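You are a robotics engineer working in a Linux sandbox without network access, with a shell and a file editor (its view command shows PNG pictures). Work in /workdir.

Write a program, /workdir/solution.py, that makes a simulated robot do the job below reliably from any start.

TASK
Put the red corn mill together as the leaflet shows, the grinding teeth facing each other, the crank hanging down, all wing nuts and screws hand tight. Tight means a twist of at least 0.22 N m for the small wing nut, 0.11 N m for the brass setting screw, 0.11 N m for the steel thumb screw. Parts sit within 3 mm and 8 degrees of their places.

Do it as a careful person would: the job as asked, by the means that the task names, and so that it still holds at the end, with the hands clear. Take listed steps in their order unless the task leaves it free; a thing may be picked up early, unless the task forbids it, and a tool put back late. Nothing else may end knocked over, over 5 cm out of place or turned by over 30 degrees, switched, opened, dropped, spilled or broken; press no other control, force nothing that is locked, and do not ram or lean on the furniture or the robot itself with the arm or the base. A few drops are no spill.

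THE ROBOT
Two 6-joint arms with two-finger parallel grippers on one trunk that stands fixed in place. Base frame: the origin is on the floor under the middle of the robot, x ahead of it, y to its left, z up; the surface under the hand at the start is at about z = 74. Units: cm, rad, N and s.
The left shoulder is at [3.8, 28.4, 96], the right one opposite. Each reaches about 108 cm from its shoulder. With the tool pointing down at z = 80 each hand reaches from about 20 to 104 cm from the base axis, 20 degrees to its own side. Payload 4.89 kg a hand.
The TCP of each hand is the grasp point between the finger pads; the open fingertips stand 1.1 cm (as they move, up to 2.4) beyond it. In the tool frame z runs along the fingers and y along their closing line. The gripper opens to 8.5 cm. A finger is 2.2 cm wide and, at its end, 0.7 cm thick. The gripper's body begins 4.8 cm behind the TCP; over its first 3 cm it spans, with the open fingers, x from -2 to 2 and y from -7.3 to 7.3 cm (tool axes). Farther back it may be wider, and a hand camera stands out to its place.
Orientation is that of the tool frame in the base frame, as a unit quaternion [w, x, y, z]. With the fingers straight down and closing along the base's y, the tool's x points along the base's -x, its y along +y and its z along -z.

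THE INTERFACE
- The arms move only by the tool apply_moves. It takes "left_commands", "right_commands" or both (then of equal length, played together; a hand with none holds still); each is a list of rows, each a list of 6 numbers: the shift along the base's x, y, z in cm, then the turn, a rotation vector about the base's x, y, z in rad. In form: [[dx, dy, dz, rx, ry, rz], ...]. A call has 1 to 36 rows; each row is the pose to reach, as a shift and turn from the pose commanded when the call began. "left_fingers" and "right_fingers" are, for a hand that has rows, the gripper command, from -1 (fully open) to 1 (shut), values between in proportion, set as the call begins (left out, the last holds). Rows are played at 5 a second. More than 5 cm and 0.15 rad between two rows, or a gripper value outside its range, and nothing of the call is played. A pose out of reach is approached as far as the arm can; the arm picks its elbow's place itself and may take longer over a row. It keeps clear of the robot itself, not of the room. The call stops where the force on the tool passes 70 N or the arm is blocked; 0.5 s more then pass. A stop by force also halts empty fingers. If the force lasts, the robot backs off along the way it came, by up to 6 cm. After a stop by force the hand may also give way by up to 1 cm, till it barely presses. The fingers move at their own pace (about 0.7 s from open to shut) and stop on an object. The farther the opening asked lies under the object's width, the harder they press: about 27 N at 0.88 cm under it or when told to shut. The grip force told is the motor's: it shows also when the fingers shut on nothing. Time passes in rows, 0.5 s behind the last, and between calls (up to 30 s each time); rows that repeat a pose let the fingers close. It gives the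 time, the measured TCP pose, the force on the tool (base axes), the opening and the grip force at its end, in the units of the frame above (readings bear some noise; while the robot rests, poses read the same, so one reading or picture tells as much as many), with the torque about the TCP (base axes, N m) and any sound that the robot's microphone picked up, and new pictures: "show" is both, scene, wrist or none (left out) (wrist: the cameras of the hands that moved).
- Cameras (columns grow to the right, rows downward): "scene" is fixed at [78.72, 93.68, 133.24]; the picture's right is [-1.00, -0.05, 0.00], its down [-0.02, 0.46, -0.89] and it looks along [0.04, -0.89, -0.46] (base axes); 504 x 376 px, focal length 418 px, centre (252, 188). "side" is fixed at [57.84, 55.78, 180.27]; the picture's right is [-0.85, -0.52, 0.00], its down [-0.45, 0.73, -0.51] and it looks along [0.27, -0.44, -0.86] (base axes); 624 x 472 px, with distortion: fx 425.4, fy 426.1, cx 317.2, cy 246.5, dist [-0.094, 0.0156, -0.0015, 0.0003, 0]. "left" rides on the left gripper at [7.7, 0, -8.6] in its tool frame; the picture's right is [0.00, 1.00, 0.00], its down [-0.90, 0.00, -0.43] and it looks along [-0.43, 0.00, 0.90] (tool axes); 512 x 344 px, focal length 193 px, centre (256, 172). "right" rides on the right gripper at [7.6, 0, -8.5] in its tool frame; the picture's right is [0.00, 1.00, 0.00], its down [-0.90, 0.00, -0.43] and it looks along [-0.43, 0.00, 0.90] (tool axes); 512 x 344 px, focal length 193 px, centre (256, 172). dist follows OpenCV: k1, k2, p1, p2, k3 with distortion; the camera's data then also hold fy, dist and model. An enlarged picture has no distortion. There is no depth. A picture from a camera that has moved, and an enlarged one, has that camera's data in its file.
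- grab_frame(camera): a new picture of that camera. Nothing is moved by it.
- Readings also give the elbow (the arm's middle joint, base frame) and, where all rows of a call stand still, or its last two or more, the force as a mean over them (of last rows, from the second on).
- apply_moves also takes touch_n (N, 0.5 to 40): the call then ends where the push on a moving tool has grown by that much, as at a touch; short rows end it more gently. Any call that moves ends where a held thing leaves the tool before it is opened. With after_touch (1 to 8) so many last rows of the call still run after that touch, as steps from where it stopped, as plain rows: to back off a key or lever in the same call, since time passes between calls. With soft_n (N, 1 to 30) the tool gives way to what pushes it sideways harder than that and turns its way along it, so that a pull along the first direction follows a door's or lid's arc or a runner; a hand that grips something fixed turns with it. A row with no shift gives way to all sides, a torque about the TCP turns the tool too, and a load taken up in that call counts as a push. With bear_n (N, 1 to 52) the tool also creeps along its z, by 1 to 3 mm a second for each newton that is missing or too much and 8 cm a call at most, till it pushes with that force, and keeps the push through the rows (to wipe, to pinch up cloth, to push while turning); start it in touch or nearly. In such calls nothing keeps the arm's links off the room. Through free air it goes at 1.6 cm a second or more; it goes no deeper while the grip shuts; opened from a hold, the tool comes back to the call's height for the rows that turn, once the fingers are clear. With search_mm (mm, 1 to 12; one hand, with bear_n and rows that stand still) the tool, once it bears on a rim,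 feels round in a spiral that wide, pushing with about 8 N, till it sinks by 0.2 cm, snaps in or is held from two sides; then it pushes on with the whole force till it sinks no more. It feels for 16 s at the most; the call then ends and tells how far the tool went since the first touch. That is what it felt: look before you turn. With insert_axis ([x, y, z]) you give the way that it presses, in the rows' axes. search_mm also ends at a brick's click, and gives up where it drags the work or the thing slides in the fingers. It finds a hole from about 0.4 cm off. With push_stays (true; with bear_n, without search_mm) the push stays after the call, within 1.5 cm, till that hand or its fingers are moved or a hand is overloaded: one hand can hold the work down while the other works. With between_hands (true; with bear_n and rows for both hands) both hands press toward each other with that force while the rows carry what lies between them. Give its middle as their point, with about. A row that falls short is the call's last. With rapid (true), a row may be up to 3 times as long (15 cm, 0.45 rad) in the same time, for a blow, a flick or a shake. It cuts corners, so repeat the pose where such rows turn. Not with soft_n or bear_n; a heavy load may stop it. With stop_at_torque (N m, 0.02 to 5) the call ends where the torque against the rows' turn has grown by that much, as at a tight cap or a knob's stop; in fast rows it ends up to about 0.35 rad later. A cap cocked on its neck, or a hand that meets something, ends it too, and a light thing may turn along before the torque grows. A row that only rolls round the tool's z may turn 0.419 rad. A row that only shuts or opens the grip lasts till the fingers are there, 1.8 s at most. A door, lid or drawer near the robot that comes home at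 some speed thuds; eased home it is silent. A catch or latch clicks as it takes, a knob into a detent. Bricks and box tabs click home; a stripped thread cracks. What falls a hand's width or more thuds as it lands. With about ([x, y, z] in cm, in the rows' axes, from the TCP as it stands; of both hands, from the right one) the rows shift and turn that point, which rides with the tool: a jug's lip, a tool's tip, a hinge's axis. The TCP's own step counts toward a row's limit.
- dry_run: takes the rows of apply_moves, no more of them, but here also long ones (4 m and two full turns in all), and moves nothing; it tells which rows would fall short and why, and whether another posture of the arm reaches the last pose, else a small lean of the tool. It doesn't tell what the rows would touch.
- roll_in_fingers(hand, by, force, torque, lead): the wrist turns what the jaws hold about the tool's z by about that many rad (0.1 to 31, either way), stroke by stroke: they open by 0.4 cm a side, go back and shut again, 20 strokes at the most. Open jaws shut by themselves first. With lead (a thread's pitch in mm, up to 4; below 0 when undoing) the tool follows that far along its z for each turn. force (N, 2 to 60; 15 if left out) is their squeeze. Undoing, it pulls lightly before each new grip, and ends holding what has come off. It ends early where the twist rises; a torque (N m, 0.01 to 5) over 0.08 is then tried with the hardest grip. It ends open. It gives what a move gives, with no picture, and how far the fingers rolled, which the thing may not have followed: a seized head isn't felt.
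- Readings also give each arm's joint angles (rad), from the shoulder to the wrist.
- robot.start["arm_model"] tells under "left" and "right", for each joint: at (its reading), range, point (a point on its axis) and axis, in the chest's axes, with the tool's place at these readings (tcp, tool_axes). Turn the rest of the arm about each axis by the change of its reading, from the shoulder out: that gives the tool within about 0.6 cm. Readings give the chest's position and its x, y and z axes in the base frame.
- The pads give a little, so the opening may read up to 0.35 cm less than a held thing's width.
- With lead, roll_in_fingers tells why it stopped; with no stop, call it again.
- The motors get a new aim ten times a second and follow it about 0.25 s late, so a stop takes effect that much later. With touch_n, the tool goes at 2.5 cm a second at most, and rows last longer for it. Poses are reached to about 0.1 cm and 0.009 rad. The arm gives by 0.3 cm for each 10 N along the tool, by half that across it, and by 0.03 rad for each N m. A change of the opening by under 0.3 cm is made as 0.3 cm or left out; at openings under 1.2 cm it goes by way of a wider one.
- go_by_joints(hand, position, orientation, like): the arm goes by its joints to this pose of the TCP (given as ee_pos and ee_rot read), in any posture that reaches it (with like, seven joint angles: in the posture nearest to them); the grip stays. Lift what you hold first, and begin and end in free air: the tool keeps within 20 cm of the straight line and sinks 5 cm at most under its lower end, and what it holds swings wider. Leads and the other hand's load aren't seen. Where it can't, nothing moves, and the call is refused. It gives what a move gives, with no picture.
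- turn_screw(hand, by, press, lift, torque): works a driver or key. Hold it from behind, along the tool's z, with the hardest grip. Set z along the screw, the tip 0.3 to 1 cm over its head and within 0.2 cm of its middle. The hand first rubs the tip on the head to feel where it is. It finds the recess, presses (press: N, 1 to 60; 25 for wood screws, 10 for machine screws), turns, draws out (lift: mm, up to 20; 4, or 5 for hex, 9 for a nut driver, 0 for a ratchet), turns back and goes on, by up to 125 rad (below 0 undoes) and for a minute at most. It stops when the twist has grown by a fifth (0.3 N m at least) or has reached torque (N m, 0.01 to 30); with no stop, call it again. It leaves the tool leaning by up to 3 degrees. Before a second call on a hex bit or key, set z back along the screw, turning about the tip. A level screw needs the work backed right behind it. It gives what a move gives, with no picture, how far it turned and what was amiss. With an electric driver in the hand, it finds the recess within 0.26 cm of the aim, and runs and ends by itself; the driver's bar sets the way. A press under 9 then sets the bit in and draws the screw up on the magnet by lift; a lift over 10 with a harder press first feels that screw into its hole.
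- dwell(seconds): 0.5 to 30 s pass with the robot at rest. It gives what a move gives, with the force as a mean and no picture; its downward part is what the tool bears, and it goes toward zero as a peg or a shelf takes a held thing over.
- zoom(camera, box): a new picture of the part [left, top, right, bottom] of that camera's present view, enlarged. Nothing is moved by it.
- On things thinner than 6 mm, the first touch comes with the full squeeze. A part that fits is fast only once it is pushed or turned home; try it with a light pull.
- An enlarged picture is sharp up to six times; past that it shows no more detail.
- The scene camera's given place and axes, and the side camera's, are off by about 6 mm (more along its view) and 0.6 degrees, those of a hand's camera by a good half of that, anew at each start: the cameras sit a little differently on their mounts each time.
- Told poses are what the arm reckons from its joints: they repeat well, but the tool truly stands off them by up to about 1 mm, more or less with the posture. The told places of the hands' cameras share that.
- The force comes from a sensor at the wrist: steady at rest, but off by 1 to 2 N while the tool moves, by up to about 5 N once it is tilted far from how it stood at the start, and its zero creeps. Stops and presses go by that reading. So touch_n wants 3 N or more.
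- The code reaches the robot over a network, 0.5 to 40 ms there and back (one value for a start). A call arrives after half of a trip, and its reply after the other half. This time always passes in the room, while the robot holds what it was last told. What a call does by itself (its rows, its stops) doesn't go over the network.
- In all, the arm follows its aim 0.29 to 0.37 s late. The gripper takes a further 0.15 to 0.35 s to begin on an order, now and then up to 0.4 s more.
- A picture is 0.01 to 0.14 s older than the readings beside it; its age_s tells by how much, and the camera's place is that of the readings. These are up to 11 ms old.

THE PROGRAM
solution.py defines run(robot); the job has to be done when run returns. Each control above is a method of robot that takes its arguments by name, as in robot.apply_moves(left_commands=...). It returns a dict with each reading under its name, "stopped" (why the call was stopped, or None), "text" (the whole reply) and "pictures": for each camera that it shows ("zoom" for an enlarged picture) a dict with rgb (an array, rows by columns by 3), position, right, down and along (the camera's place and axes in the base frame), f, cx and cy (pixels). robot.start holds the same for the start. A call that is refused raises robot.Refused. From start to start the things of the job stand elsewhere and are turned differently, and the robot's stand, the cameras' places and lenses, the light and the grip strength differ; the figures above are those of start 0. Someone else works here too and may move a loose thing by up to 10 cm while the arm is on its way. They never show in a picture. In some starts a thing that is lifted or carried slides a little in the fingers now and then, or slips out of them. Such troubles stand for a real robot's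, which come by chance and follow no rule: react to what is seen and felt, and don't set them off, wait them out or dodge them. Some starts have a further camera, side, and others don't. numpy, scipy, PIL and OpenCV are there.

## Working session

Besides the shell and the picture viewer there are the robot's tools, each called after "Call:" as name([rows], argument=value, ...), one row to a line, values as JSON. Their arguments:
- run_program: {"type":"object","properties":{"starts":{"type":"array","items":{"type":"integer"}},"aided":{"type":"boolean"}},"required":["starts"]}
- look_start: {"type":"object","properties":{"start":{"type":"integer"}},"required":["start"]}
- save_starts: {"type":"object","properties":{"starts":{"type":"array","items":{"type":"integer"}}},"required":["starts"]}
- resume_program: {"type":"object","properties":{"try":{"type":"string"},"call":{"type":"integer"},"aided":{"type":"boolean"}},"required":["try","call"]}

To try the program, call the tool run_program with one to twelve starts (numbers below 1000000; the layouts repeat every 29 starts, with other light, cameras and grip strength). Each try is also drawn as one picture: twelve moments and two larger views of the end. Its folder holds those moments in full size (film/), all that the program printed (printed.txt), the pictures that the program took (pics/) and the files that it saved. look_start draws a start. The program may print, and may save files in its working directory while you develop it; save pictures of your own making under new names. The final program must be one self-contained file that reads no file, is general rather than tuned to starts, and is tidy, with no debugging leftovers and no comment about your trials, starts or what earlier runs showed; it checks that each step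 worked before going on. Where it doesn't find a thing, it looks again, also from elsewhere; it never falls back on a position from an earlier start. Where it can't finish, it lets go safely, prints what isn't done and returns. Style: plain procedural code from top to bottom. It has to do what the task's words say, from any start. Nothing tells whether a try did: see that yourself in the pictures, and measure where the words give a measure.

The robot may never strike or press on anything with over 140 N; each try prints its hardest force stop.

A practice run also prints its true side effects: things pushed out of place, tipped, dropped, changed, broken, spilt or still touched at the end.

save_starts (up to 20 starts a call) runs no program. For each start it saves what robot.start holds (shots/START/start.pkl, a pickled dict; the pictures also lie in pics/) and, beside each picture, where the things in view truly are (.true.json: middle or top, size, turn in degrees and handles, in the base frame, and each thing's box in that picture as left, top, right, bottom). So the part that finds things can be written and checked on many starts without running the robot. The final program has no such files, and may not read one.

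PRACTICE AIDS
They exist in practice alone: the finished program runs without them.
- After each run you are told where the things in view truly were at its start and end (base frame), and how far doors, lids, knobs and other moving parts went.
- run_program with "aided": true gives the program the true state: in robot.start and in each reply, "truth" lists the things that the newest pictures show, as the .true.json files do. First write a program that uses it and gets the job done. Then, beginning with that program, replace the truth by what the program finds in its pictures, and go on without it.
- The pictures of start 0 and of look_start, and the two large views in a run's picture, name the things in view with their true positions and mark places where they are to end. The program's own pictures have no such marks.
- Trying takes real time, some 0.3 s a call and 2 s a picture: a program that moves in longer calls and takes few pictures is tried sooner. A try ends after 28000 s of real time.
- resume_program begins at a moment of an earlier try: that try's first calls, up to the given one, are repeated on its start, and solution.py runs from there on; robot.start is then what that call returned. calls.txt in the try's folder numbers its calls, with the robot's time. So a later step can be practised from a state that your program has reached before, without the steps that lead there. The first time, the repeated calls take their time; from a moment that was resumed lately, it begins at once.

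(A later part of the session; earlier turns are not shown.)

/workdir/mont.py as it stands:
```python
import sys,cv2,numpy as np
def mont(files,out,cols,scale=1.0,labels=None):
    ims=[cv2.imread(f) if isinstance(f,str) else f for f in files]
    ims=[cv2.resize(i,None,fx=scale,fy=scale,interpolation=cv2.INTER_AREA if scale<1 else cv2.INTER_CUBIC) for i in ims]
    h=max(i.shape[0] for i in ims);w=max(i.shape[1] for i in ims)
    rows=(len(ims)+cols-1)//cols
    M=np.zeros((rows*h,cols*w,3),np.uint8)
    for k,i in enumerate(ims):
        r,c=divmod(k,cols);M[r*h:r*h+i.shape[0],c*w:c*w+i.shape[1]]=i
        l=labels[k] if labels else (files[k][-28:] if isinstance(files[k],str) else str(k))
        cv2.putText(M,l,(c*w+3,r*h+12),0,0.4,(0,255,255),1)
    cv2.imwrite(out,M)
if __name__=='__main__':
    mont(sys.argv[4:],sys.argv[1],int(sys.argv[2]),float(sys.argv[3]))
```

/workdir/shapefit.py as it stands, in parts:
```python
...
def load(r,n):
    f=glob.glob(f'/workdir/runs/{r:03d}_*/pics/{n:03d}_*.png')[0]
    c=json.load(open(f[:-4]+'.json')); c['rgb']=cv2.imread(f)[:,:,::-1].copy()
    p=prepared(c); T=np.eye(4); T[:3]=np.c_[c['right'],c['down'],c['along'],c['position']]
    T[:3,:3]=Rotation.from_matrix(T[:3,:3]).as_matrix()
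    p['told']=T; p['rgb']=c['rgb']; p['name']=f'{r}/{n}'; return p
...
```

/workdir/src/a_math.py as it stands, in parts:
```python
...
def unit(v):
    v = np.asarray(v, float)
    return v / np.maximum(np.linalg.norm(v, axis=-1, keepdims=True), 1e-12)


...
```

```bash
cd /workdir; cat shapefit.py f1.py f3.py; cat kin.py
```

```text
import json,glob,sys,pickle
for f in ('a_math','b_solid'): exec(open(f'/workdir/src/{f}.py').read())
from mont import mont
np.set_printoptions(precision=3,suppress=True,linewidth=200)
def load(r,n):
    f=glob.glob(f'/workdir/runs/{r:03d}_*/pics/{n:03d}_*.png')[0]
    c=json.load(open(f[:-4]+'.json')); c['rgb']=cv2.imread(f)[:,:,::-1].copy()
    p=prepared(c); T=np.eye(4); T[:3]=np.c_[c['right'],c['down'],c['along'],c['position']]
    T[:3,:3]=Rotation.from_matrix(T[:3,:3]).as_matrix()
    p['told']=T; p['rgb']=c['rgb']; p['name']=f'{r}/{n}'; return p
def P6(x): return pose(x[:3],x[3:6])
def draw(p,form,seen,blockers=(),sc=1,im=None,col=(0,255,0)):
    if im is None: im=cv2.resize(p['rgb'][:,:,::-1],None,fx=sc,fy=sc,interpolation=cv2.INTER_CUBIC)
    pts=outline(p,form,seen,blockers,gap=4/sc)[0]
    for u in (pixels(p,apply(seen,pts))+0.5)*sc: 
        if 0<=u[0]<im.shape[1] and 0<=u[1]<im.shape[0]: im[int(u[1]),int(u[0])]=col
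    return im
def shapefit(make,par,free,T,pics,cams,tsig=(.3,.3,.3,.02,.02,.02),csig=0.,psig=0.04,reaches=(14,10,7,5,4,3,2.5,2,2),blockers=(),out='v/a.png',cols=3,sc=1.3,ssig=0.15):
    """pics: list of (pic,hand); cams: dict hand->6 vector"""
    stations=[]; sid=[]
    for p,h in pics:
        k=[i for i,s in enumerate(stations) if distance(s,p['told'])<0.1]
        if not k: stations.append(p['told']); k=[len(stations)-1]
        sid.append(k[0])
    hands=sorted(cams); nf=len(free)
    x0=np.r_[[par[k] for k in free],np.zeros(6),np.concatenate([cams[h] for h in hands]),np.zeros(6*len(stations))]
    sig=np.r_[np.full(nf,ssig),tsig,np.tile(np.r_[[.4*csig+1e-6]*3,[.01*csig+1e-7]*3],len(hands)),np.tile([psig]*3+[psig/60]*3,len(stations))]+1e-9
    x=x0.copy()
    def seen(x,i):
        p,h=pics[i]; a=nf+6+6*hands.index(h); b=nf+6+6*len(hands)+6*sid[i]
        return inv(p['told']@P6(x[b:b+6])@P6(x[a:a+6]))@T@P6(x[nf:nf+6])
    def form(x): return make({**par,**dict(zip(free,x[:nf]))})
    for reach in reaches:
        F=form(x); dE=[]
        for j in range(nf):
            y=x.copy(); y[j]+=1e-3; dE.append((form(y)['edges'][:,:2]-F['edges'][:,:2])/1e-3)
        H=np.diag(1/sig**2); g=(x0-x)/sig**2; stat=[]
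        for i,(p,h) in enumerate(pics):
            s=seen(x,i); cam=s@inv(T@P6(x[nf:nf+6]))
            pts,d,rim,k,sh=outline(p,F,s,[(f,cam@Tb) for f,Tb in blockers])
            if len(pts)<5: continue
            at,n=edge_frames(p,s,pts,d); off,stg=edge_offsets(p,at,n,reach)
            J=np.zeros((len(pts),len(x)))
            for j in range(len(x)):
                if j<nf: q=apply(s,pts+1e-4*(dE[j][k,0]*(1-sh[:,None])+dE[j][k,1]*sh[:,None]))
                else:
                    y=x.copy(); y[j]+=1e-4; q=apply(seen(y,i),pts)
                J[:,j]=((pixels(p,q)-at)*n).sum(1)/1e-4
            w=stg**2/(stg**2+16)/(1+(off/(reach/2.5))**2)**2/4
            H+=J.T@(J*w[:,None]); g+=J.T@(w*off); stat.append(round(float(np.mean((np.abs(off)<1.2)&(stg>2))),2))
        x=x+np.linalg.solve(H,g)
    sd=np.sqrt(np.diag(np.linalg.inv(H)))
    print('inl',stat); print(', '.join(f'{k}={v:.3f}'+('?' if s>0.03 else '') for k,v,s in zip(free,x,sd)))
    Tn=T@P6(x[nf:nf+6]); print('pose',Tn[:3,3],turn_of(Tn))
    cn={h:x[nf+6+6*i:nf+12+6*i] for i,h in enumerate(hands)}
    if csig: print(cn); print(x[nf+6+6*len(hands):].reshape(-1,6))
    F=form(x)
    mont([draw(p,F,seen(x,i),[(f,seen(x,i)@inv(Tn)@Tb) for f,Tb in blockers],sc=sc) for i,(p,h) in enumerate(pics)],out,cols,1,[p['name'] for p,h in pics])
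    return {**par,**dict(zip(free,x[:nf]))},Tn,cn
exec(open('shapefit.py').read())
def body(p):
    g=type('o',(),p)
    barrel=lathe(1,(g.rb,-1.5),(g.rb,-g.ch),(g.rb+g.ch,0),(g.rs-g.ch2,0),(g.rs,-g.ch2),(g.rs,g.yf),(g.rf,g.yf),(g.rf,g.yf2),(g.ro,g.yf2),(g.ro,g.yc),(g.rc,g.yc2),(g.rr,g.yr),(g.rh,g.yr),(g.rh,g.yr+1),(0,g.yr+1),(0,-1.5))
    barrel=lathe(1,(0,-9),(g.rb,-9),(g.rb,-g.ch),(g.rb+g.ch,0),(g.rs-g.ch2,0),(g.rs,-g.ch2),(g.rs,g.yf),(g.rf,g.yf),(g.rf,g.yf2),(g.ro,g.yf2),(g.ro,g.yc),(g.rc,g.yc2),(g.rr,g.yr),(g.rh,g.yr),(g.rh,g.yr+2),(0,g.yr+2))
    neck=lathe(2,(g.rn,0),(g.rn,g.zn),(g.rni,g.zn),(g.rni,g.zn2),(0,g.zn2))+(0,g.yn,0)
    arm=block((2.6,g.xa),(g.ya0,g.ya1),(-g.za,g.za))
    stud=lathe(1,(0,g.ya1),(g.rp,g.ya1),(g.rp,g.ys),(g.rt,g.ys),(g.rt,g.yt-.08),(g.rt-.08,g.yt),(0,g.yt),sides=24)+(g.xs,0,0)
    lug=block((-g.lx,g.lx),(g.yp-g.ly,g.yp+g.ly),(2.5,g.lz))
    sq=lambda a,b:[(-a,-b),(a,-b),(a,b),(-a,b)]
    post=loft(np.array([sq(g.px,g.py),sq(g.px,g.py),sq(g.px-.13,g.py-.13),sq(0,0)]),[g.lz,g.pz-.35,g.pz,g.pz],2)+(0,g.yp,0)
    col=lathe(2,(g.cr,-2.3),(g.cr2,-10),(0,-10))+(0,g.ycol,0)
    foot=block((-g.fx,g.fx),(g.ycol-g.fy,g.ycol+g.fy),(g.fz0,g.fz))
    return shape(barrel,neck,*mirrored(arm),*mirrored(stud),lug,post,col,foot)
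par=dict(rb=2.1,ch=.1,rs=2.45,ch2=.1,yf=-.8,rf=3.2,yf2=-1.3,ro=2.7,yc=-9.7,rc=1.45,yc2=-11.2,rr=1.3,yr=-13,rh=.75,rn=2.7,zn=5.2,rni=2.3,zn2=3,yn=-6.2,xa=6.4,ya0=-1.5,ya1=-.8,za=.9,rp=.7,ys=4.1,rt=.3,yt=5.6,xs=5.6,lx=.65,ly=.55,yp=-2.25,lz=4,px=.45,py=.35,pz=5.7,cr=1.5,cr2=1.6,ycol=-6.2,fx=4.5,fy=4.5,fz0=-15.5,fz=-14.7)
if __name__=='__main__':
    pics=[(load(4,n),'left') for n in (4,11,15,23)]
    cams={'left':np.zeros(6),'right':np.zeros(6)}
    T=shift(86,.3,90.5)
    par,T,cams=shapefit(body,par,[],T,pics,cams,csig=1,reaches=(10,8,6,4,3,2))
    pics=[(load(4,n),'left') for n in (4,5,8,11,12,15,16,17,23,24,25,26)]
    par,T,cams=shapefit(body,par,list(par),T,pics,cams,csig=1,cols=3,sc=1.25)
    pickle.dump((par,T,cams),open('body.pkl','wb'))
exec(open('shapefit.py').read())
_,TM,cams=pickle.load(open('body2.pkl','rb'))
def G(p): return type('o',(),p)
def Ls(h,r,*ns): return [(load(r,n),h) for n in ns]
def ring(p):
    g=G(p); return shape(lathe(1,(g.ri+g.c,0),(g.ro,0),(g.ro,g.t),(g.ri,g.t),(g.ri,g.c),(g.ri+g.c,0)))
def disc(p):
    g=G(p); return shape(lathe(1,(-g.s,0),(g.ro,0),(g.ro,g.t),(g.rh,g.t),(g.rh,g.l),(-g.s,g.l),(-g.s,0)))
def auger(p):
    g=G(p)
    a=lathe(1,(0,g.y0),(-g.s0,g.y0),(-g.s1,g.y1),(-g.s1,g.y2),(g.rj,g.y2),(g.rj,g.y3),(g.rc,g.y3),(g.rf,g.y4),(g.rf,g.y5),(g.rk,g.y5),(g.rk,g.y6),(g.rf,g.y6),(g.rf,0),(-g.s2,0),(-g.s2,g.y7),(-g.s3,g.y8),(g.rp,g.y8),(g.rp,g.y9-.1),(g.rp-.1,g.y9),(0,g.y9))
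    t=np.arange(0,g.n*24+1)/24 if False else np.linspace(0,4.5,109)
    sec=np.array([(g.rk-.1,-g.w0),(g.rf,-g.w1),(g.rf,g.w1),(g.rk-.1,g.w0)])
    ang=-2*np.pi*t+np.pi/2
    hel=np.stack([sec[None,:,0]*np.cos(ang)[:,None],g.yh+g.pitch*t[:,None]+sec[None,:,1],sec[None,:,0]*np.sin(ang)[:,None]],-1)
    return shape(a,hel)
def yoke(p):
    g=G(p)
    return shape(lathe(1,(g.hc,g.c0),(g.rc,g.c0),(g.rc,g.c1),(g.hc,g.c1),(g.hc,g.c0)),*mirrored(lathe(1,(g.he,-g.e),(g.re,-g.e),(g.re,g.e),(g.he,g.e),(g.he,-g.e))+(5.6,0,0)),*mirrored(block((.8,5.1),(-g.b,g.b),(-g.h,g.h))))
def nut(p):
    g=G(p)
    return shape(lathe(2,(g.h,0),(g.r0,0),(g.r1,g.z),(g.h,g.z),(g.h,0),sides=24),*mirrored(prism(1,[(.5,g.a0),(g.x1,g.a1),(g.x2,g.a2),(g.x3,g.a3),(.5,g.a4)],-g.t,g.t)))
def screw(p):
    g=G(p)
    half=[(g.x0,g.z0),(g.x1,g.z1),(g.x1,g.z2),(g.x3,g.z3)]
    return shape(lathe(2,(0,0),(g.r,0),(g.r,g.zc),(g.rc,g.zc),(g.rc,g.zc1),(g.rc2,g.zc2),(0,g.zc2),sides=24),prism(1,half+[(-x,z) for x,z in half[::-1]],-g.t,g.t))
def thimble(p):
    g=G(p); return shape(lathe(2,(0,0),(g.r,0),(g.r,g.z),(g.r2,g.z2),(0,g.z2)))
def collar(p):
    g=G(p); return shape(lathe(2,(g.ri,0),(g.ro,0),(g.ro,g.z),(g.ri+g.c,g.z),(g.ri,g.z-g.c),(g.ri,0)))
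def crank(p):
    g=G(p)
    hub=lathe(1,(-g.s,-g.l),(g.r,-g.l),(g.r,g.l),(-g.s,g.l),(-g.s,-g.l))
    boss=lathe(2,(g.rb,1),(g.rb,g.zb),(.3,g.zb),(.3,1),sides=24)+(0,g.yb,0)
    arm=prism(1,[(-g.w0,-1),(g.w0,-1),(g.w1,g.za),(-g.w1,g.za)],g.a0,g.a1)
    grip=lathe(1,(0,g.a0),(g.g0,g.a0),(g.g1,g.gy1),(g.g2,g.gy2),(g.g3,g.gy3),(g.g4,g.gy4),(0,g.gy4),sides=24)+(0,0,g.zg)
    return shape(hub,boss,arm,grip)
def hopper(p):
    g=G(p); return shape(lathe(2,(g.ri,0),(g.r,0),(g.r,g.z1),(g.r1,g.z1),(g.R,g.z2),(g.R2,g.z3),(g.Ri,g.z3),(g.Ri,g.z2),(g.ri,g.z1),(g.ri,0)))
def cover(p):
    g=G(p); return shape(lathe(2,(0,0),(g.r0,0),(g.r0,g.z0),(g.R,g.z0),(g.R,g.z1),(g.R2,g.z2),(g.rk,g.z3),(g.rk2,g.z4),(g.rk3,g.z5),(0,g.z5)))
def go(name,make,par,T,pics,fixed=(),**kw):
    print(name); big=kw.pop('big',(14,10,8,6,4,3))
    _,T,_=shapefit(make,par,[],T,pics,cams,out=f'v/{name}.png',**{**kw,'reaches':big})
    return shapefit(make,par,[k for k in par if k not in fixed],T,pics,cams,out=f'v/{name}.png',**kw)
if __name__=='__main__':
    ts=(.3,.3,.3,.02,1e-4,.02)
    go('ring',ring,dict(ri=2.45,c=.1,ro=4.,t=.7),shift(80.5,34.5,79),Ls('left',5,22,33,47,13),tsig=ts,cols=4,sc=1,blockers=[(shape(rod(1,4.05,-.5,.3)),shift(80.5,28,79.05))])
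    go('disc',disc,dict(s=.85,ro=4.05,t=.7,rh=1.5,l=2.0),shift(80.5,27.65,79.05),Ls('left',5,23,36,43,13),tsig=(.3,.3,.3,.02,.02,.02),cols=4,sc=1)
    go('auger',auger,dict(y0=-17.9,s0=.35,s1=.55,y1=-17.4,y2=-15.25,rj=.78,y3=-11.95,rc=.9,rf=1.97,y4=-10.95,y5=-10.65,rk=1.2,y6=-.4,s2=.83,y7=1.25,s3=.55,y8=1.7,rp=.5,y9=2.9,w0=.33,w1=.2,yh=-10.,pitch=2.0),shift(70.2,34.95,77.8),Ls('left',5,4,5,6,7,14,15,16,34),tsig=(.3,.3,.3,.02,.02,.02),cols=4,sc=1)
    go('yoke',yoke,dict(hc=.4,rc=1.05,c0=-.7,c1=.7,he=.35,re=1.05,e=.55,b=.45,h=.7),shift(84,20.2,76.05),Ls('left',5,24,44,45,46),cols=4,sc=1)
    mont([f'v/{n}.png' for n in ('ring','disc','yoke')],'v/b.png',1)
    a=np.vstack([cv2.imread(f'v/{n}.png') for n in ('ring','disc','auger','yoke')]); cv2.imwrite('v/a.png',a)
def fk(h,q,full=False):
    m=S['model'][h]; R=np.eye(3); t=np.zeros(3); pts=[]; axs=[]
    for i in range(7):
        pt=np.array(m['point'][i]); ax=np.array(m['axis'][i])
        pts.append(R@pt+t); axs.append(R@ax)
        if i==2: continue
        Q=rv(ax/np.linalg.norm(ax)*(q[i]-m['at'][i]))
        t=t+R@(pt-Q@pt); R=R@Q
    c=A(0,0,96)
    p=R@np.array(m['tcp'])+t+c; Rt=R@np.array(m['tool_axes']).T
    if full: return p,Rt,np.array(pts)+c,np.array(axs)
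    return p,Rt
def ik(h,p,R,q0):
    q=np.array(q0,float); lim=np.array(S['model'][h]['range'])
    for it in range(100):
        pp,RR,pts,axs=fk(h,q,True)
        e=np.r_[p-pp,30*Rot.from_matrix(R@RR.T).as_rotvec()]
        if np.linalg.norm(e)<0.02: return q
        J=np.c_[np.cross(axs,pp-pts),30*axs].T
        dq=J.T@np.linalg.solve(J@J.T+0.5*np.eye(6),e)
        q=np.clip(q+dq/max(1,np.abs(dq).max()/0.3),lim[:,0],lim[:,1])
    return None
def ik_all(h,p,R,n=60):
    rng=np.random.default_rng(0); lim=np.array(S['model'][h]['range']); out=[]
    for k in range(n):
        q=ik(h,np.asarray(p,float),R,rng.uniform(lim[:,0],lim[:,1]))
        if q is not None and all(np.abs(q-o).max()>0.1 for o in out): out.append(q)
    return out
```

View /workdir/start0/pics/000_side.png

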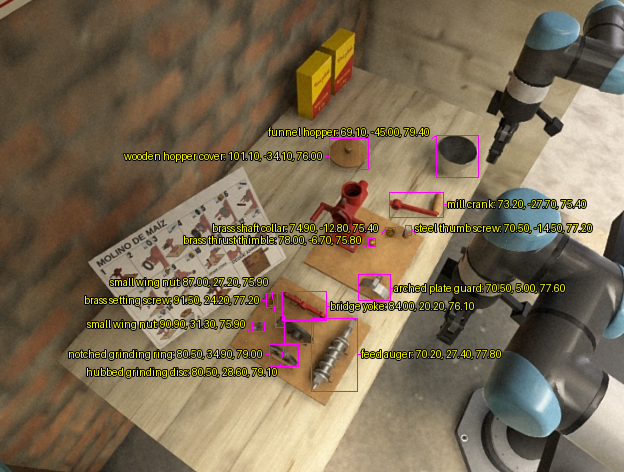

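```bash
cd /workdir; cat lib0.py; cat off.py; cat f4.py f5.py; ls runs; cat start0/pics/000_side.true.json 2>/dev/null | head -50; ls shots/0 shots/0/pics
```

```text
import numpy as np, cv2, pickle
from scipy.spatial.transform import Rotation as Rot
np.set_printoptions(precision=2,suppress=True,linewidth=200)
S={}
def A(*a): return np.array(a,float)
def unit(v): v=np.asarray(v,float); return v/np.linalg.norm(v)
def q2R(q): return Rot.from_quat([q[1],q[2],q[3],q[0]]).as_matrix()
def R2q(R): q=Rot.from_matrix(R).as_quat(); return [float(q[3]),float(q[0]),float(q[1]),float(q[2])]
def rv(v): return Rot.from_rotvec(v).as_matrix()
def frame(z,x):
    z=unit(z); x=np.asarray(x,float); x=unit(x-z*(x@z)); return np.c_[x,np.cross(z,x),z]
def init(robot):
    S['robot']=robot; S['last']=robot.start; S['cmd']={}
    for h in('left','right'): S['cmd'][h]=meas(h)
def meas(h):
    r=S['last']; return np.array(r[h+'_ee_pos']),q2R(r[h+'_ee_rot'])
def note(r):
    S['last']={**S['last'],**r}; return r
def move(h,p=None,R=None,v=4.0,w=0.14,grip=None,hold=0,**kw):
    p0,R0=S['cmd'][h]
    p=p0 if p is None else np.asarray(p,float); R=R0 if R is None else R
    d=p-p0; a=Rot.from_matrix(R@R0.T).as_rotvec()
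    n=max(1,int(np.ceil(max(np.linalg.norm(d)/v,np.linalg.norm(a)/w))))
    if n+hold>36:
        move(h,p0+d/2,rv(a/2)@R0,v,w,grip,0,**kw); return move(h,p,R,v,w,None,hold,**kw)
    rows=[[float(x) for x in np.r_[d,a]*min(k+1,n)/n] for k in range(n+hold)]
    kw[h+'_commands']=rows
    if grip is not None: kw[h+'_fingers']=grip
    r=note(S['robot'].apply_moves(**kw))
    S['cmd'][h]=(p,R)
    if r['stopped']:
        print('STOP',h,r['stopped']); S['cmd'][h]=meas(h)
    return r
def gj(h,p,R,like=None):
    kw={} if like is None else {'like':[float(x) for x in like]}
    r=note(S['robot'].go_by_joints(hand=h,position=[float(x) for x in p],orientation=R2q(R),**kw))
    S['cmd'][h]=(np.asarray(p,float),R); return r
CAMP=A(7.65,0,-8.55); CAMR=np.c_[A(0,1,0),A(-0.9025,0,-0.4307),A(-0.4307,0,0.9025)]
def proj(c,P):
    d=np.asarray(P,float)-c['position']; z=d@c['along']
    return np.stack([c['cx']+c['f']*(d@c['right'])/z,c['cy']+c['f']*(d@c['down'])/z],-1)
def cam_of(h):
    p,R=meas(h); C=R@CAMR
    return dict(position=p+R@CAMP,right=C[:,0],down=C[:,1],along=C[:,2],f=193.,cx=256.,cy=172.)
def zoom_at(h,P,half,c=None):
    c=c or cam_of(h); u=proj(c,P); z=(np.asarray(P)-c['position'])@c['along']
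    hh=max(half*c['f']/z,28.7); hw=hh*512/344
    hh=min(hh,171);hw=min(hw,255)
    x=np.clip(u[0],hw,512-hw); y=np.clip(u[1],hh,344-hh)
    r=S['robot'].zoom(camera=h,box=[float(x-hw),float(y-hh),float(x+hw),float(y+hh)])
    S['truth']=r.get('truth')
    return r['pictures']['zoom']
def look_pose(P,d,dist,xh,th=0.0):
    # tool pose whose camera sees P from direction d at dist, above the fingers
    R=frame(d,xh)@rv(A(0,th,0))
    cam=np.asarray(P,float)-unit(d)*dist
    return cam-R@CAMP,R
def st(h,tag=''):
    r=S['last']; print(tag,h,'t',r['time_s'],'p',r[h+'_ee_pos'],'F',r[h+'_force'],'T',r[h+'_torque'],'w',r[h+'_gripper_width'],r[h+'_finger_force'],'q',r[h+'_joint angles'])
DOWN=frame([0,0,-1],[-1,0,0])
exec(open('/workdir/lib0.py').read()); exec(open('/workdir/kin.py').read())
import json,glob,sys
from mont import mont
S0=pickle.load(open('/workdir/shots/0/start.pkl','rb')); S['model']=S0['arm_model']
def load(f):
    c=json.load(open(f[:-4]+'.json')); c={k:(np.array(v) if isinstance(v,list) else v) for k,v in c.items()}
    c['rgb']=cv2.imread(f)[:,:,::-1].copy(); return c
def ray(c,u): return unit(c['along']+c['right']*(u[0]-c['cx'])/c['f']+c['down']*(u[1]-c['cy'])/c['f'])
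def tri(obs):
    M=np.zeros((3,3));b=np.zeros(3)
    for c,u in obs:
        d=ray(c,u);P=np.eye(3)-np.outer(d,d);M+=P;b+=P@c['position']
    return np.linalg.solve(M,b)
def hit(c,u,ax,val):
    d=ray(c,u); return c['position']+d*(val-c['position'][ax])/d[ax]
exec(open('f3.py').read().split("if __name__")[0])
ts=(.3,.3,.3,.02,.02,.02); tz=(.3,.3,.3,.005,.005,.1)
go('auger',auger,dict(y0=-17.4,s0=.32,s1=.56,y1=-16.8,y2=-14.6,rj=.8,y3=-11.4,rc=1.1,rf=2,y4=-10.5,y5=-10.2,rk=1.2,y6=-.3,s2=.8,y7=1.5,s3=.52,y8=2.05,rp=.5,y9=3.4,w0=.35,w1=.2,yh=-9.8,pitch=2.0),pose((70.27,34.42,77.8),(0,.09,0)),Ls('left',5,5,6,7,16,4,14,15,34),tsig=ts,cols=4,sc=1,big=(6,5,4,3))
pn=dict(h=.28,r0=.75,r1=.58,z=1.0,a0=.2,x1=1.7,a1=1.2,x2=1.6,a2=1.9,x3=1.05,a3=1.9,a4=.9,t=.2)
go('nut',nut,pn,pose((90.9,31.3,75),(0,0,np.radians(72))),Ls('left',5,26,35,46,44),tsig=tz,cols=4,sc=1,ssig=.25,reaches=(20,16,14,10,7,5,4,3,2.5,2,2))
go('sscr',screw,dict(r=.4,zc=2.1,rc=.6,zc1=2.4,rc2=.45,zc2=2.7,x0=.6,z0=2.5,x1=2,z1=3.1,z2=3.7,x3=1.5,z3=4,t=.25),pose((91.5,24.2,75.2),(0,0,np.pi/2)),Ls('left',5,27,35,46,13),tsig=tz,cols=4,sc=1,blockers=[(shape(rod(2,1.1,75,77)),shift(91.5,24.2,0))])
go('tscr',screw,dict(r=.3,zc=1.8,rc=.6,zc1=2.2,rc2=.45,zc2=2.5,x0=.45,z0=2.3,x1=1.4,z1=2.8,z2=3.6,x3=.9,z3=4,t=.25),pose((70.5,-14.5,75.2),(0,0,np.pi/2)),Ls('right',5,81,89,105)+Ls('left',5,72),tsig=tz,cols=4,sc=1,blockers=[(shape(rod(2,1.1,75,77)),shift(70.5,-14.5,0))])
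go('thim',thimble,dict(r=1,z=1.5,r2=.8,z2=1.6),pose((78,-6.7,75)),Ls('right',5,79,87)+Ls('left',5,71)+Ls('right',5,103),tsig=tz,cols=4,sc=1)
a=np.vstack([cv2.imread(f'v/{n}.png')[:344] for n in ('auger','nut','sscr','tscr','thim')]); cv2.imwrite('v/a.png',a)
exec(open('f3.py').read().split("if __name__")[0])
ts=(.3,.3,.3,.02,.02,.02); tz=(.3,.3,.3,.005,.005,.1)
def guard(p):
    g=G(p); a=np.linspace(-g.a,g.a,11)
    sec=np.array([(g.ri,g.y0),(g.ro,g.y0),(g.ro,g.y1),(g.ri,g.y1),(g.ri,g.y0)])
    arch=np.stack([sec[:,0,None]*np.sin(a),sec[:,1,None]+0*a,sec[:,0,None]*np.cos(a)+g.zc],-1).transpose(1,0,2)[:,:4]
    arch=np.concatenate([arch[:1].mean(1,keepdims=True)+0*arch[:1],arch,arch[-1:].mean(1,keepdims=True)+0*arch[:1]])
    sock=lathe(2,(-g.si,0),(-g.so,0),(-g.so,g.h),(-g.si,g.h),(-g.si,0),sides=8)
    web=block((-g.wx,g.wx),(g.so,g.ty0),(g.wz0,g.wz1))
    tab=block((-g.tx,g.tx),(g.ty0,g.ty1),(g.tz0,g.tz1))
    return shape(arch,sock,web,tab)
go('collar',collar,dict(ri=.83,ro=1.35,z=.9,c=.08),pose((74.9,-12.8,75)),Ls('right',5,80,88,89)+Ls('left',5,71),tsig=tz,cols=4,sc=1)
Tc=pose((73.2,-27.7,75.4),(0,0,np.radians(14)))@shift(5.5,3.5,0)@spin(Y,np.pi/2)
go('crank',crank,dict(s=.58,l=.9,r=1.4,rb=.65,zb=2.3,yb=0,w0=.8,w1=.7,za=-12.8,a0=-.35,a1=.35,g0=.9,g1=1.3,gy1=-.9,g2=1.4,gy2=-4.5,g3=1.25,gy3=-7.6,g4=.9,gy4=-8.1,zg=-12),Tc,Ls('right',5,95,96,104,114,97,103)+Ls('left',5,71,72),tsig=(.5,.5,.1,.02,.02,.05),cols=4,sc=1,big=(24,20,14,10,8,6,4,3),ssig=.25)
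go('hopper',hopper,dict(ri=1.9,r=2.2,z1=2.2,r1=2.6,R=6.1,z2=9.8,R2=6.15,z3=10.8,Ri=5.9),pose((69.1,-45,74)),Ls('right',5,112,113,120,103),tsig=tz,cols=4,sc=1,ssig=.3)
go('cover',cover,dict(r0=5.6,z0=.6,R=6.5,z1=1.3,R2=6.2,z2=1.5,rk=1.2,z3=1.6,rk2=1.2,z4=3.8,rk3=.9,z5=4.1),pose((101.1,-34.1,74)),Ls('left',4,26,11,15)+Ls('right',5,113),tsig=tz,cols=4,sc=1,ssig=.3)
a=np.vstack([cv2.imread(f'v/{n}.png') for n in ('collar','crank','hopper','cover')]); cv2.imwrite('v/b.png',cv2.resize(a,None,fx=.85,fy=.85,interpolation=cv2.INTER_AREA))
002_start0
003_start0
004_start0
005_start0
006_start0
shots/0:
pics
start.pkl

shots/0/pics:
000_left.json
000_left.png
000_left.true.json
000_right.json
000_right.png
000_right.true.json
000_scene.json
000_scene.png
000_scene.true.json
000_side.json
000_side.png
000_side.true.json
```

```bash
cd /workdir; cat mont.py; python3 - <<'E'
import pickle,numpy as np,cv2
from mont import mont
ims=[]
for n in range(20):
    s=pickle.load(open(f'shots/{n}/start.pkl','rb'))
    print(n,s['chest position'],s['chest axes'][0],list(s['pictures']), s['left_joint angles'], s['right_joint angles'])
print(s.keys())
E
python3 mont.py v/a.png 4 0.8 $(for n in 0 1 2 3 4 5 6 7; do echo shots/$n/pics/000_scene.png; done)
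```

```text
import sys,cv2,numpy as np
def mont(files,out,cols,scale=1.0,labels=None):
    ims=[cv2.imread(f) if isinstance(f,str) else f for f in files]
    ims=[cv2.resize(i,None,fx=scale,fy=scale,interpolation=cv2.INTER_AREA if scale<1 else cv2.INTER_CUBIC) for i in ims]
    h=max(i.shape[0] for i in ims);w=max(i.shape[1] for i in ims)
    rows=(len(ims)+cols-1)//cols
    M=np.zeros((rows*h,cols*w,3),np.uint8)
    for k,i in enumerate(ims):
        r,c=divmod(k,cols);M[r*h:r*h+i.shape[0],c*w:c*w+i.shape[1]]=i
        l=labels[k] if labels else (files[k][-28:] if isinstance(files[k],str) else str(k))
        cv2.putText(M,l,(c*w+3,r*h+12),0,0.4,(0,255,255),1)
    cv2.imwrite(out,M)
if __name__=='__main__':
    mont(sys.argv[4:],sys.argv[1],int(sys.argv[2]),float(sys.argv[3]))
0 [0.0, -0.0, 96.0] [1.0, 0.0, 0.0] ['scene', 'right', 'left', 'side'] [0.161, -0.01, 0.0, 1.599, 1.588, 1.571, 0.161] [0.119, 0.122, 0.0, 1.497, 1.62, 1.571, 0.119]
1 [-0.01, -0.01, 95.99] [1.0, 0.0, 0.0] ['scene', 'right', 'left', 'side'] [-0.051, 0.148, 0.0, 1.405, 1.553, 1.571, -0.049] [0.049, 0.204, 0.0, 1.393, 1.597, 1.571, 0.049]
2 [-0.0, -0.01, 95.99] [1.0, 0.0, 0.0] ['scene', 'right', 'left', 'side'] [0.07, 0.012, 0.0, 1.442, 1.452, 1.571, 0.07] [0.208, 0.042, 0.0, 1.433, 1.475, 1.571, 0.208]
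3 [-0.01, -0.02, 96.0] [1.0, 0.0, 0.0] ['scene', 'right', 'left', 'side'] [0.255, 0.093, 0.0, 1.381, 1.473, 1.571, 0.255] [0.059, -0.11, 0.0, 1.73, 1.621, 1.571, 0.059]
4 [-0.01, 0.0, 96.0] [1.0, 0.0, 0.0] ['scene', 'right', 'left', 'side'] [0.195, 0.035, 0.0, 1.419, 1.452, 1.571, 0.197] [0.129, -0.04, 0.0, 1.548, 1.508, 1.569, 0.129]
5 [0.02, -0.01, 96.0] [1.0, 0.0, 0.0] ['scene', 'right', 'left', 'side'] [0.143, -0.028, 0.0, 1.6, 1.574, 1.571, 0.143] [-0.007, 0.276, 0.0, 1.407, 1.682, 1.571, -0.007]
6 [0.0, -0.01, 96.0] [1.0, 0.0, 0.0] ['scene', 'right', 'left', 'side'] [0.232, 0.063, 0.0, 1.477, 1.539, 1.571, 0.232] [0.216, 0.049, 0.0, 1.48, 1.529, 1.571, 0.216]
7 [-0.0, -0.01, 96.0] [1.0, 0.0, 0.0] ['scene', 'right', 'left', 'side'] [0.211, 0.042, 0.0, 1.511, 1.552, 1.573, 0.215] [0.059, 0.012, 0.0, 1.695, 1.709, 1.571, 0.058]
8 [-0.01, 0.01, 96.01] [1.0, 0.0, 0.0] ['scene', 'right', 'left', 'side'] [-0.019, -0.01, 0.0, 1.712, 1.702, 1.571, -0.019] [0.213, 0.049, 0.0, 1.618, 1.669, 1.571, 0.213]
9 [0.01, -0.0, 96.0] [1.0, 0.0, 0.0] ['scene', 'right', 'left', 'side'] [0.119, 0.051, 0.0, 1.529, 1.58, 1.571, 0.12] [0.197, 0.031, 0.0, 1.45, 1.482, 1.573, 0.197]
10 [-0.01, 0.0, 96.0] [1.0, 0.0, 0.0] ['scene', 'right', 'left', 'side'] [0.117, -0.052, 0.0, 1.684, 1.634, 1.571, 0.117] [0.127, -0.044, 0.0, 1.55, 1.504, 1.571, 0.126]
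11 [-0.0, -0.01, 96.0] [1.0, 0.0, 0.0] ['scene', 'right', 'left', 'side'] [0.096, -0.073, 0.0, 1.67, 1.597, 1.571, 0.096] [-0.01, 0.063, 0.0, 1.405, 1.47, 1.571, -0.01]
12 [0.01, 0.02, 95.99] [1.0, 0.0, 0.0] ['scene', 'right', 'left', 'side'] [0.171, 0.103, 0.0, 1.566, 1.669, 1.571, 0.173] [0.106, 0.093, 0.0, 1.543, 1.635, 1.571, 0.106]
13 [0.01, -0.01, 95.99] [1.0, 0.0, 0.0] ['scene', 'right', 'left', 'side'] [0.119, -0.051, 0.0, 1.585, 1.536, 1.573, 0.119] [0.003, -0.061, 0.0, 1.607, 1.546, 1.573, 0.002]
14 [-0.0, 0.01, 95.99] [1.0, 0.0, 0.0] ['scene', 'right', 'left', 'side'] [0.134, -0.031, 0.0, 1.513, 1.482, 1.571, 0.136] [0.094, 0.07, 0.0, 1.571, 1.639, 1.571, 0.093]
15 [-0.02, 0.0, 96.0] [1.0, 0.0, 0.0] ['scene', 'right', 'left', 'side'] [0.101, -0.068, 0.0, 1.66, 1.593, 1.573, 0.101] [-0.103, 0.213, 0.0, 1.47, 1.682, 1.571, -0.101]
16 [-0.02, 0.0, 95.99] [1.0, 0.0, 0.0] ['scene', 'right', 'left', 'side'] [0.138, -0.024, 0.0, 1.742, 1.717, 1.571, 0.138] [-0.038, 0.138, 0.0, 1.382, 1.52, 1.571, -0.038]
17 [0.02, 0.02, 96.01] [1.0, 0.0, 0.0] ['scene', 'right', 'left', 'side'] [0.115, -0.044, 0.0, 1.768, 1.723, 1.571, 0.117] [0.093, -0.075, 0.0, 1.559, 1.484, 1.571, 0.096]
18 [-0.01, -0.01, 96.0] [1.0, 0.0, 0.0] ['scene', 'right', 'left', 'side'] [0.169, 0.002, 0.0, 1.663, 1.665, 1.567, 0.171] [0.051, -0.11, 0.0, 1.559, 1.445, 1.573, 0.051]
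19 [0.01, 0.0, 95.99] [1.0, 0.0, 0.0] ['scene', 'right', 'left', 'side'] [0.159, 0.162, 0.0, 1.438, 1.604, 1.571, 0.155] [0.11, -0.061, 0.0, 1.614, 1.555, 1.571, 0.11]
dict_keys(['stopped', 'text', 'time_s', 'left_ee_pos', 'left_ee_rot', 'left_force', 'left_torque', 'left_gripper_width', 'left_finger_force', 'left_joint angles', 'left_elbow', 'right_ee_pos', 'right_ee_rot', 'right_force', 'right_torque', 'right_gripper_width', 'right_finger_force', 'right_joint angles', 'right_elbow', 'chest position', 'chest axes', 'pictures', 'arm_model'])
```

View /workdir/v/a.png

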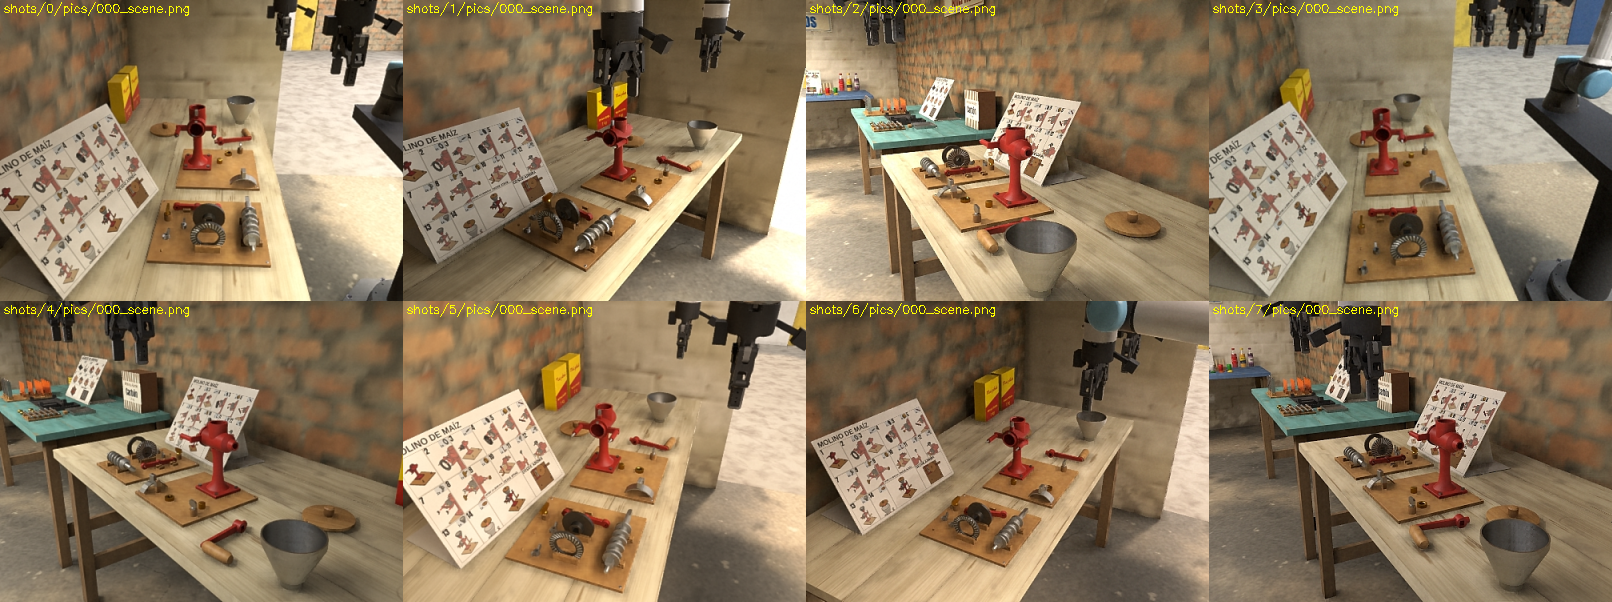

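```bash
cd /workdir; python3 - <<'E'
exec(open('shapefit.py').read())
par,TM,cams=pickle.load(open('body2.pkl','rb'))
print({k:round(v,3) for k,v in par.items()}); print(TM); print(cams)
s=pickle.load(open('shots/0/start.pkl','rb'))['pictures']['scene']
def ray(u): return unit(np.array(s['along'])+np.array(s['right'])*(u[0]/.8-s['cx'])/s['f']+np.array(s['down'])*(u[1]/.8-s['cy'])/s['f'])
o=np.array(s['position'])
a,b=[o+ray(u)*(74-o[2])/ray(u)[2] for u in ((159,189),(68,293))]
d=ray((106,104)); e=unit(b-a); t=o+d*((a-o)@e)/(d@e); print(a,b,t)
E
cat f2.py f6.py f7.py | cut -c1-260; python3 mont.py v/a.png 3 1 runs/004_start0/pics/00{5,8}_zoom.png runs/004_start0/pics/012_zoom.png runs/005_start0/pics/0{22,33,47}_zoom.png
```

```text
{'rb': np.float64(2.037), 'ch': np.float64(0.159), 'rs': np.float64(2.404), 'ch2': np.float64(0.106), 'yf': np.float64(-0.805), 'rf': np.float64(3.094), 'yf2': np.float64(-1.416), 'ro': np.float64(2.69), 'yc': np.float64(-10.802), 'rc': np.float64(1.497), 'yc2': np.float64(-12.0), 'rr': np.float64(1.292), 'yr': np.float64(-13.596), 'rh': np.float64(0.873), 'rn': np.float64(2.696), 'zn': np.float64(5.185), 'rni': np.float64(2.271), 'zn2': np.float64(1.776), 'yn': np.float64(-6.303), 'xa': np.float64(6.344), 'ya0': np.float64(-1.944), 'ya1': np.float64(-1.019), 'za': np.float64(0.856), 'rp': np.float64(0.743), 'ys': np.float64(3.993), 'rt': np.float64(0.297), 'yt': np.float64(5.647), 'xs': np.float64(5.599), 'lx': np.float64(0.586), 'ly': np.float64(0.592), 'yp': np.float64(-2.31), 'lz': np.float64(4.001), 'px': np.float64(0.407), 'py': np.float64(0.413), 'pz': np.float64(5.798), 'cr': np.float64(1.509), 'cr2': np.float64(1.463), 'ycol': np.float64(-6.297), 'fx': np.float64(4.745), 'fy': np.float64(4.916), 'fz0': np.float64(-15.351), 'fz': np.float64(-14.629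)}
[[ 1.     0.001 -0.    85.596]
 [-0.001  1.     0.002  0.32 ]
 [ 0.    -0.002  1.    90.534]
 [ 0.     0.     0.     1.   ]]
{'left': array([-0.029, -0.208, -0.367,  0.006, -0.002, -0.003]), 'right': array([-0.023,  0.192, -0.905, -0.003, -0.008, -0.006])}
[96.301  6.942 74.   ] [109.201  46.447  74.   ] [111.146   2.095 100.059]
exec(open('f1.py').read().split("if __name__")[0])
par,T,cams=pickle.load(open('body.pkl','rb'))
par.update(yc=-10.7,yc2=-11.9,rc=1.4,zn2=2.0,fz0=-15.5)
pics=[(load(4,n),'right') for n in (32,37)]
_,_,c2=shapefit(body,par,[],T,pics,cams,tsig=[1e-4]*6,csig=1,reaches=(16,12,8,6,4,3,2))
cams['right']=c2['right']
pics=[(load(4,n),'right') for n in (32,33,37,38)]+[(load(4,n),'left') for n in (8,26,4,5,11,12,15,16,17,23,24,25)]+[(load(5,87),'right'),(load(5,79),'right'),(load(3,5),'left'),(load(3,3),'left')]
par,T,cams=shapefit(body,par,list(par),T,pics,cams,csig=1,cols=3,sc=1.)
pickle.dump((par,T,cams),open('body2.pkl','wb'))
im=cv2.imread('v/a.png'); cv2.imwrite('v/a.png',im[:688])
exec(open('f3.py').read().split("if __name__")[0])
def guard(p):
    g=G(p); a=np.linspace(-g.a,g.a,9)
    sec=np.array([(g.ri,g.y0),(g.ro,g.y0),(g.ro,g.y1),(g.ri,g.y1)])
    arch=np.stack([sec[:,0]*np.sin(a)[:,None],sec[:,1]+0*a[:,None],sec[:,0]*np.cos(a)[:,None]+g.zc],-1)
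    arch=np.concatenate([arch[:1].mean(1,keepdims=True)+0*arch[:1],arch,arch[-1:].mean(1,keepdims=True)+0*arch[:1]])
    sock=lathe(2,(-g.si,0),(-g.so,0),(-g.so,g.h),(-g.si,g.h),(-g.si,0),sides=8)
    web=block((-g.wx,g.wx),(g.so,g.ty0),(g.wz0,g.wz1))
    tab=block((-g.tx,g.tx),(g.ty0,g.ty1),(g.tz0,g.tz1))
    return shape(arch,sock,web,tab)
def camof(p,h): return p['told']@P6(cams[h])
def hitp(p,h,u,ax,val):
    C=camof(p,h); d=C[:3,:3]@np.r_[(vec(*u)-p['centre'])/p['f'],1]; return C[:3,3]+d*(val-C[ax,3])/d[ax]
p=load(6,9); k=1/.9
for u in [(596-461,147),(662-461,147),(600-461,225),(690-461,180),(790-461,180),(690-461,276),(788-461,272),(664-461,176),(664-461,200)]: print(hitp(p,'left',vec(*u)*k,0,69.8))
p=load(6,25); print('side of gripper (tool x, z)')
for u in [(130,493),(190,493),(265,373),(297,356),(308,388),(278,404),(262,528),(262,556),(307,556),(290,445),(290,530),(355,442),(415,442),(415,535),(200,473),(200,515),(260,468)]:
    q=hitp(p,'right',(vec(*u)-(0,310))*k,1,11.0); print(u,(np.array([55-q[0],100-q[2]])).round(1))
p=load(6,38); print('front (tool y,z) w=.91')
for u in [(575,755),(587,740),(620,737),(650,735),(660,712),(745,645),(760,655),(745,715),(785,745),(870,745),(870,816),(820,700),(900,700)]:
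    q=hitp(p,'right',(vec(*u)-(461,620))*k,1,11 if u[0]<780 or u[1]==700 else 6.5); print(u,(np.array([55-q[0],100-q[2]])).round(1))
p=load(6,28); print('front (tool y,z) w=8.5')
for u in [(595,370),(605,350),(670,348),(682,318),(700,311),(800,325),(715,450)]:
    q=hitp(p,'right',(vec(*u)-(461,310))*k,1,11); print(u,(np.array([55-q[0],100-q[2]])).round(1))
go('guard',guard,dict(a=1.05,ri=4.5,ro=4.8,y0=1.3,y1=3.9,zc=-4.1,si=.44,so=.75,h=1.6,wx=.5,wz0=.5,wz1=1.1,tx=.7,ty0=1.3,ty1=3.7,tz0=.7,tz1=3.0),pose((70.5,3.35,77.1),(-.05,0,0)),Ls('left',6,4,9,14,18),tsig=(.3,.3,.3,.03,.01,.03),cols=4,sc=1,ssig=.25,big=(20,16
exec(open('f3.py').read().split("if __name__")[0])
def camof(p,h): return p['told']@P6(cams[h])
def hitp(r,n,h,u,ax,val):
    p=load(r,n);C=camof(p,h); d=C[:3,:3]@np.r_[(vec(*u)-p['centre'])/p['f'],1]; return (C[:3,3]+d*(val-C[ax,3])/d[ax]).round(2)
def tri(*o):
    M=np.zeros((3,3));b=np.zeros(3)
    for r,n,h,u in o:
        p=load(r,n);C=camof(p,h); d=unit(C[:3,:3]@np.r_[(vec(*u)-p['centre'])/p['f'],1]);P=np.eye(3)-np.outer(d,d);M+=P;b+=P@C[:3,3]
    return np.linalg.solve(M,b).round(2)
L='left'
print('tray',hitp(5,4,L,(34,101),2,75.05),hitp(5,4,L,(478,102),2,75.05),hitp(5,27,L,(300,269),2,75.05),hitp(3,7,L,(480,315),2,75.05))
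print('board',hitp(6,4,L,(370,16),2,75.05),hitp(4,5,L,(452,101),2,75.05),hitp(5,95,'right',(451,35),2,75.05))
print('ring slot',tri((5,33,L,(345,70)),(5,22,L,(262,90))),tri((5,47,L,(8,60)),(5,43,L,(165,60))))
print('slot',[hitp(5,22,L,u,2,76.4) for u in [(203,90),(199,297),(227,90)]],[hitp(5,23,L,u,2,76.4) for u in [(257,88),(281,88),(281,296)]])
print('slot h',[hitp(5,33,L,u,1,35.95) for u in [(357,70),(407,72),(345,292),(390,279)]],[hitp(5,43,L,u,1,26.9) for u in [(103,62),(155,61),(102,292),(146,302)]])
print('clip',[hitp(5,44,L,u,1,18.9) for u in [(180,84),(196,86),(190,140),(203,142),(202,223),(214,225),(208,265),(219,268)]])
print('clip top',[hitp(5,24,L,u,2,76.) for u in [(226,88),(228,138),(273,88),(292,138),(234,222),(297,222),(297,269)]])
print('pegs',tri((5,26,L,(458,202)),(5,35,L,(393,292))),tri((5,26,L,(207,206)),(5,46,L,(375,82))))
print('cradle',[hitp(5,13,L,u,0,67.4) for u in [(190,92),(215,92),(187,112),(187,130),(380,130),(411,130)]],[hitp(5,6,L,u,2,76.6) for u in [(114,57),(172,106),(120,310)]])
print('socket',hitp(5,89,'right',(204,135),0,70.5),hitp(5,89,'right',(361,135),0,70.5))
for i in range(20):
    s=pickle.load(open(f'shots/{i}/start.pkl','rb')); c=s['pictures']['left']
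    lab=cv2.cvtColor(c['rgb'],cv2.COLOR_RGB2Lab).astype(float)
    T=np.eye(4); T[:3]=np.c_[c['right'],c['down'],c['along'],c['position']]
    xs=np.arange(60,125,.25); ys=np.arange(-5,60,.25); P=np.stack(np.meshgrid(ys,xs)[::-1]+(np.full((260,260),74.),),-1)
    q=apply(inv(T),P); u=(q[...,:2]/q[...,2:]*193+(255.5,171.5)).astype(np.float32)
    im=cv2.remap(c['rgb'][:,:,::-1].copy(),u,None,cv2.INTER_LINEAR); cv2.line(im,(0,160),(260,160),(0,255,0)); cv2.imwrite(f'v/l{i}.png',im)
mont([f'v/l{i}.png' for i in range(20)],'v/a.png',7,1)
```

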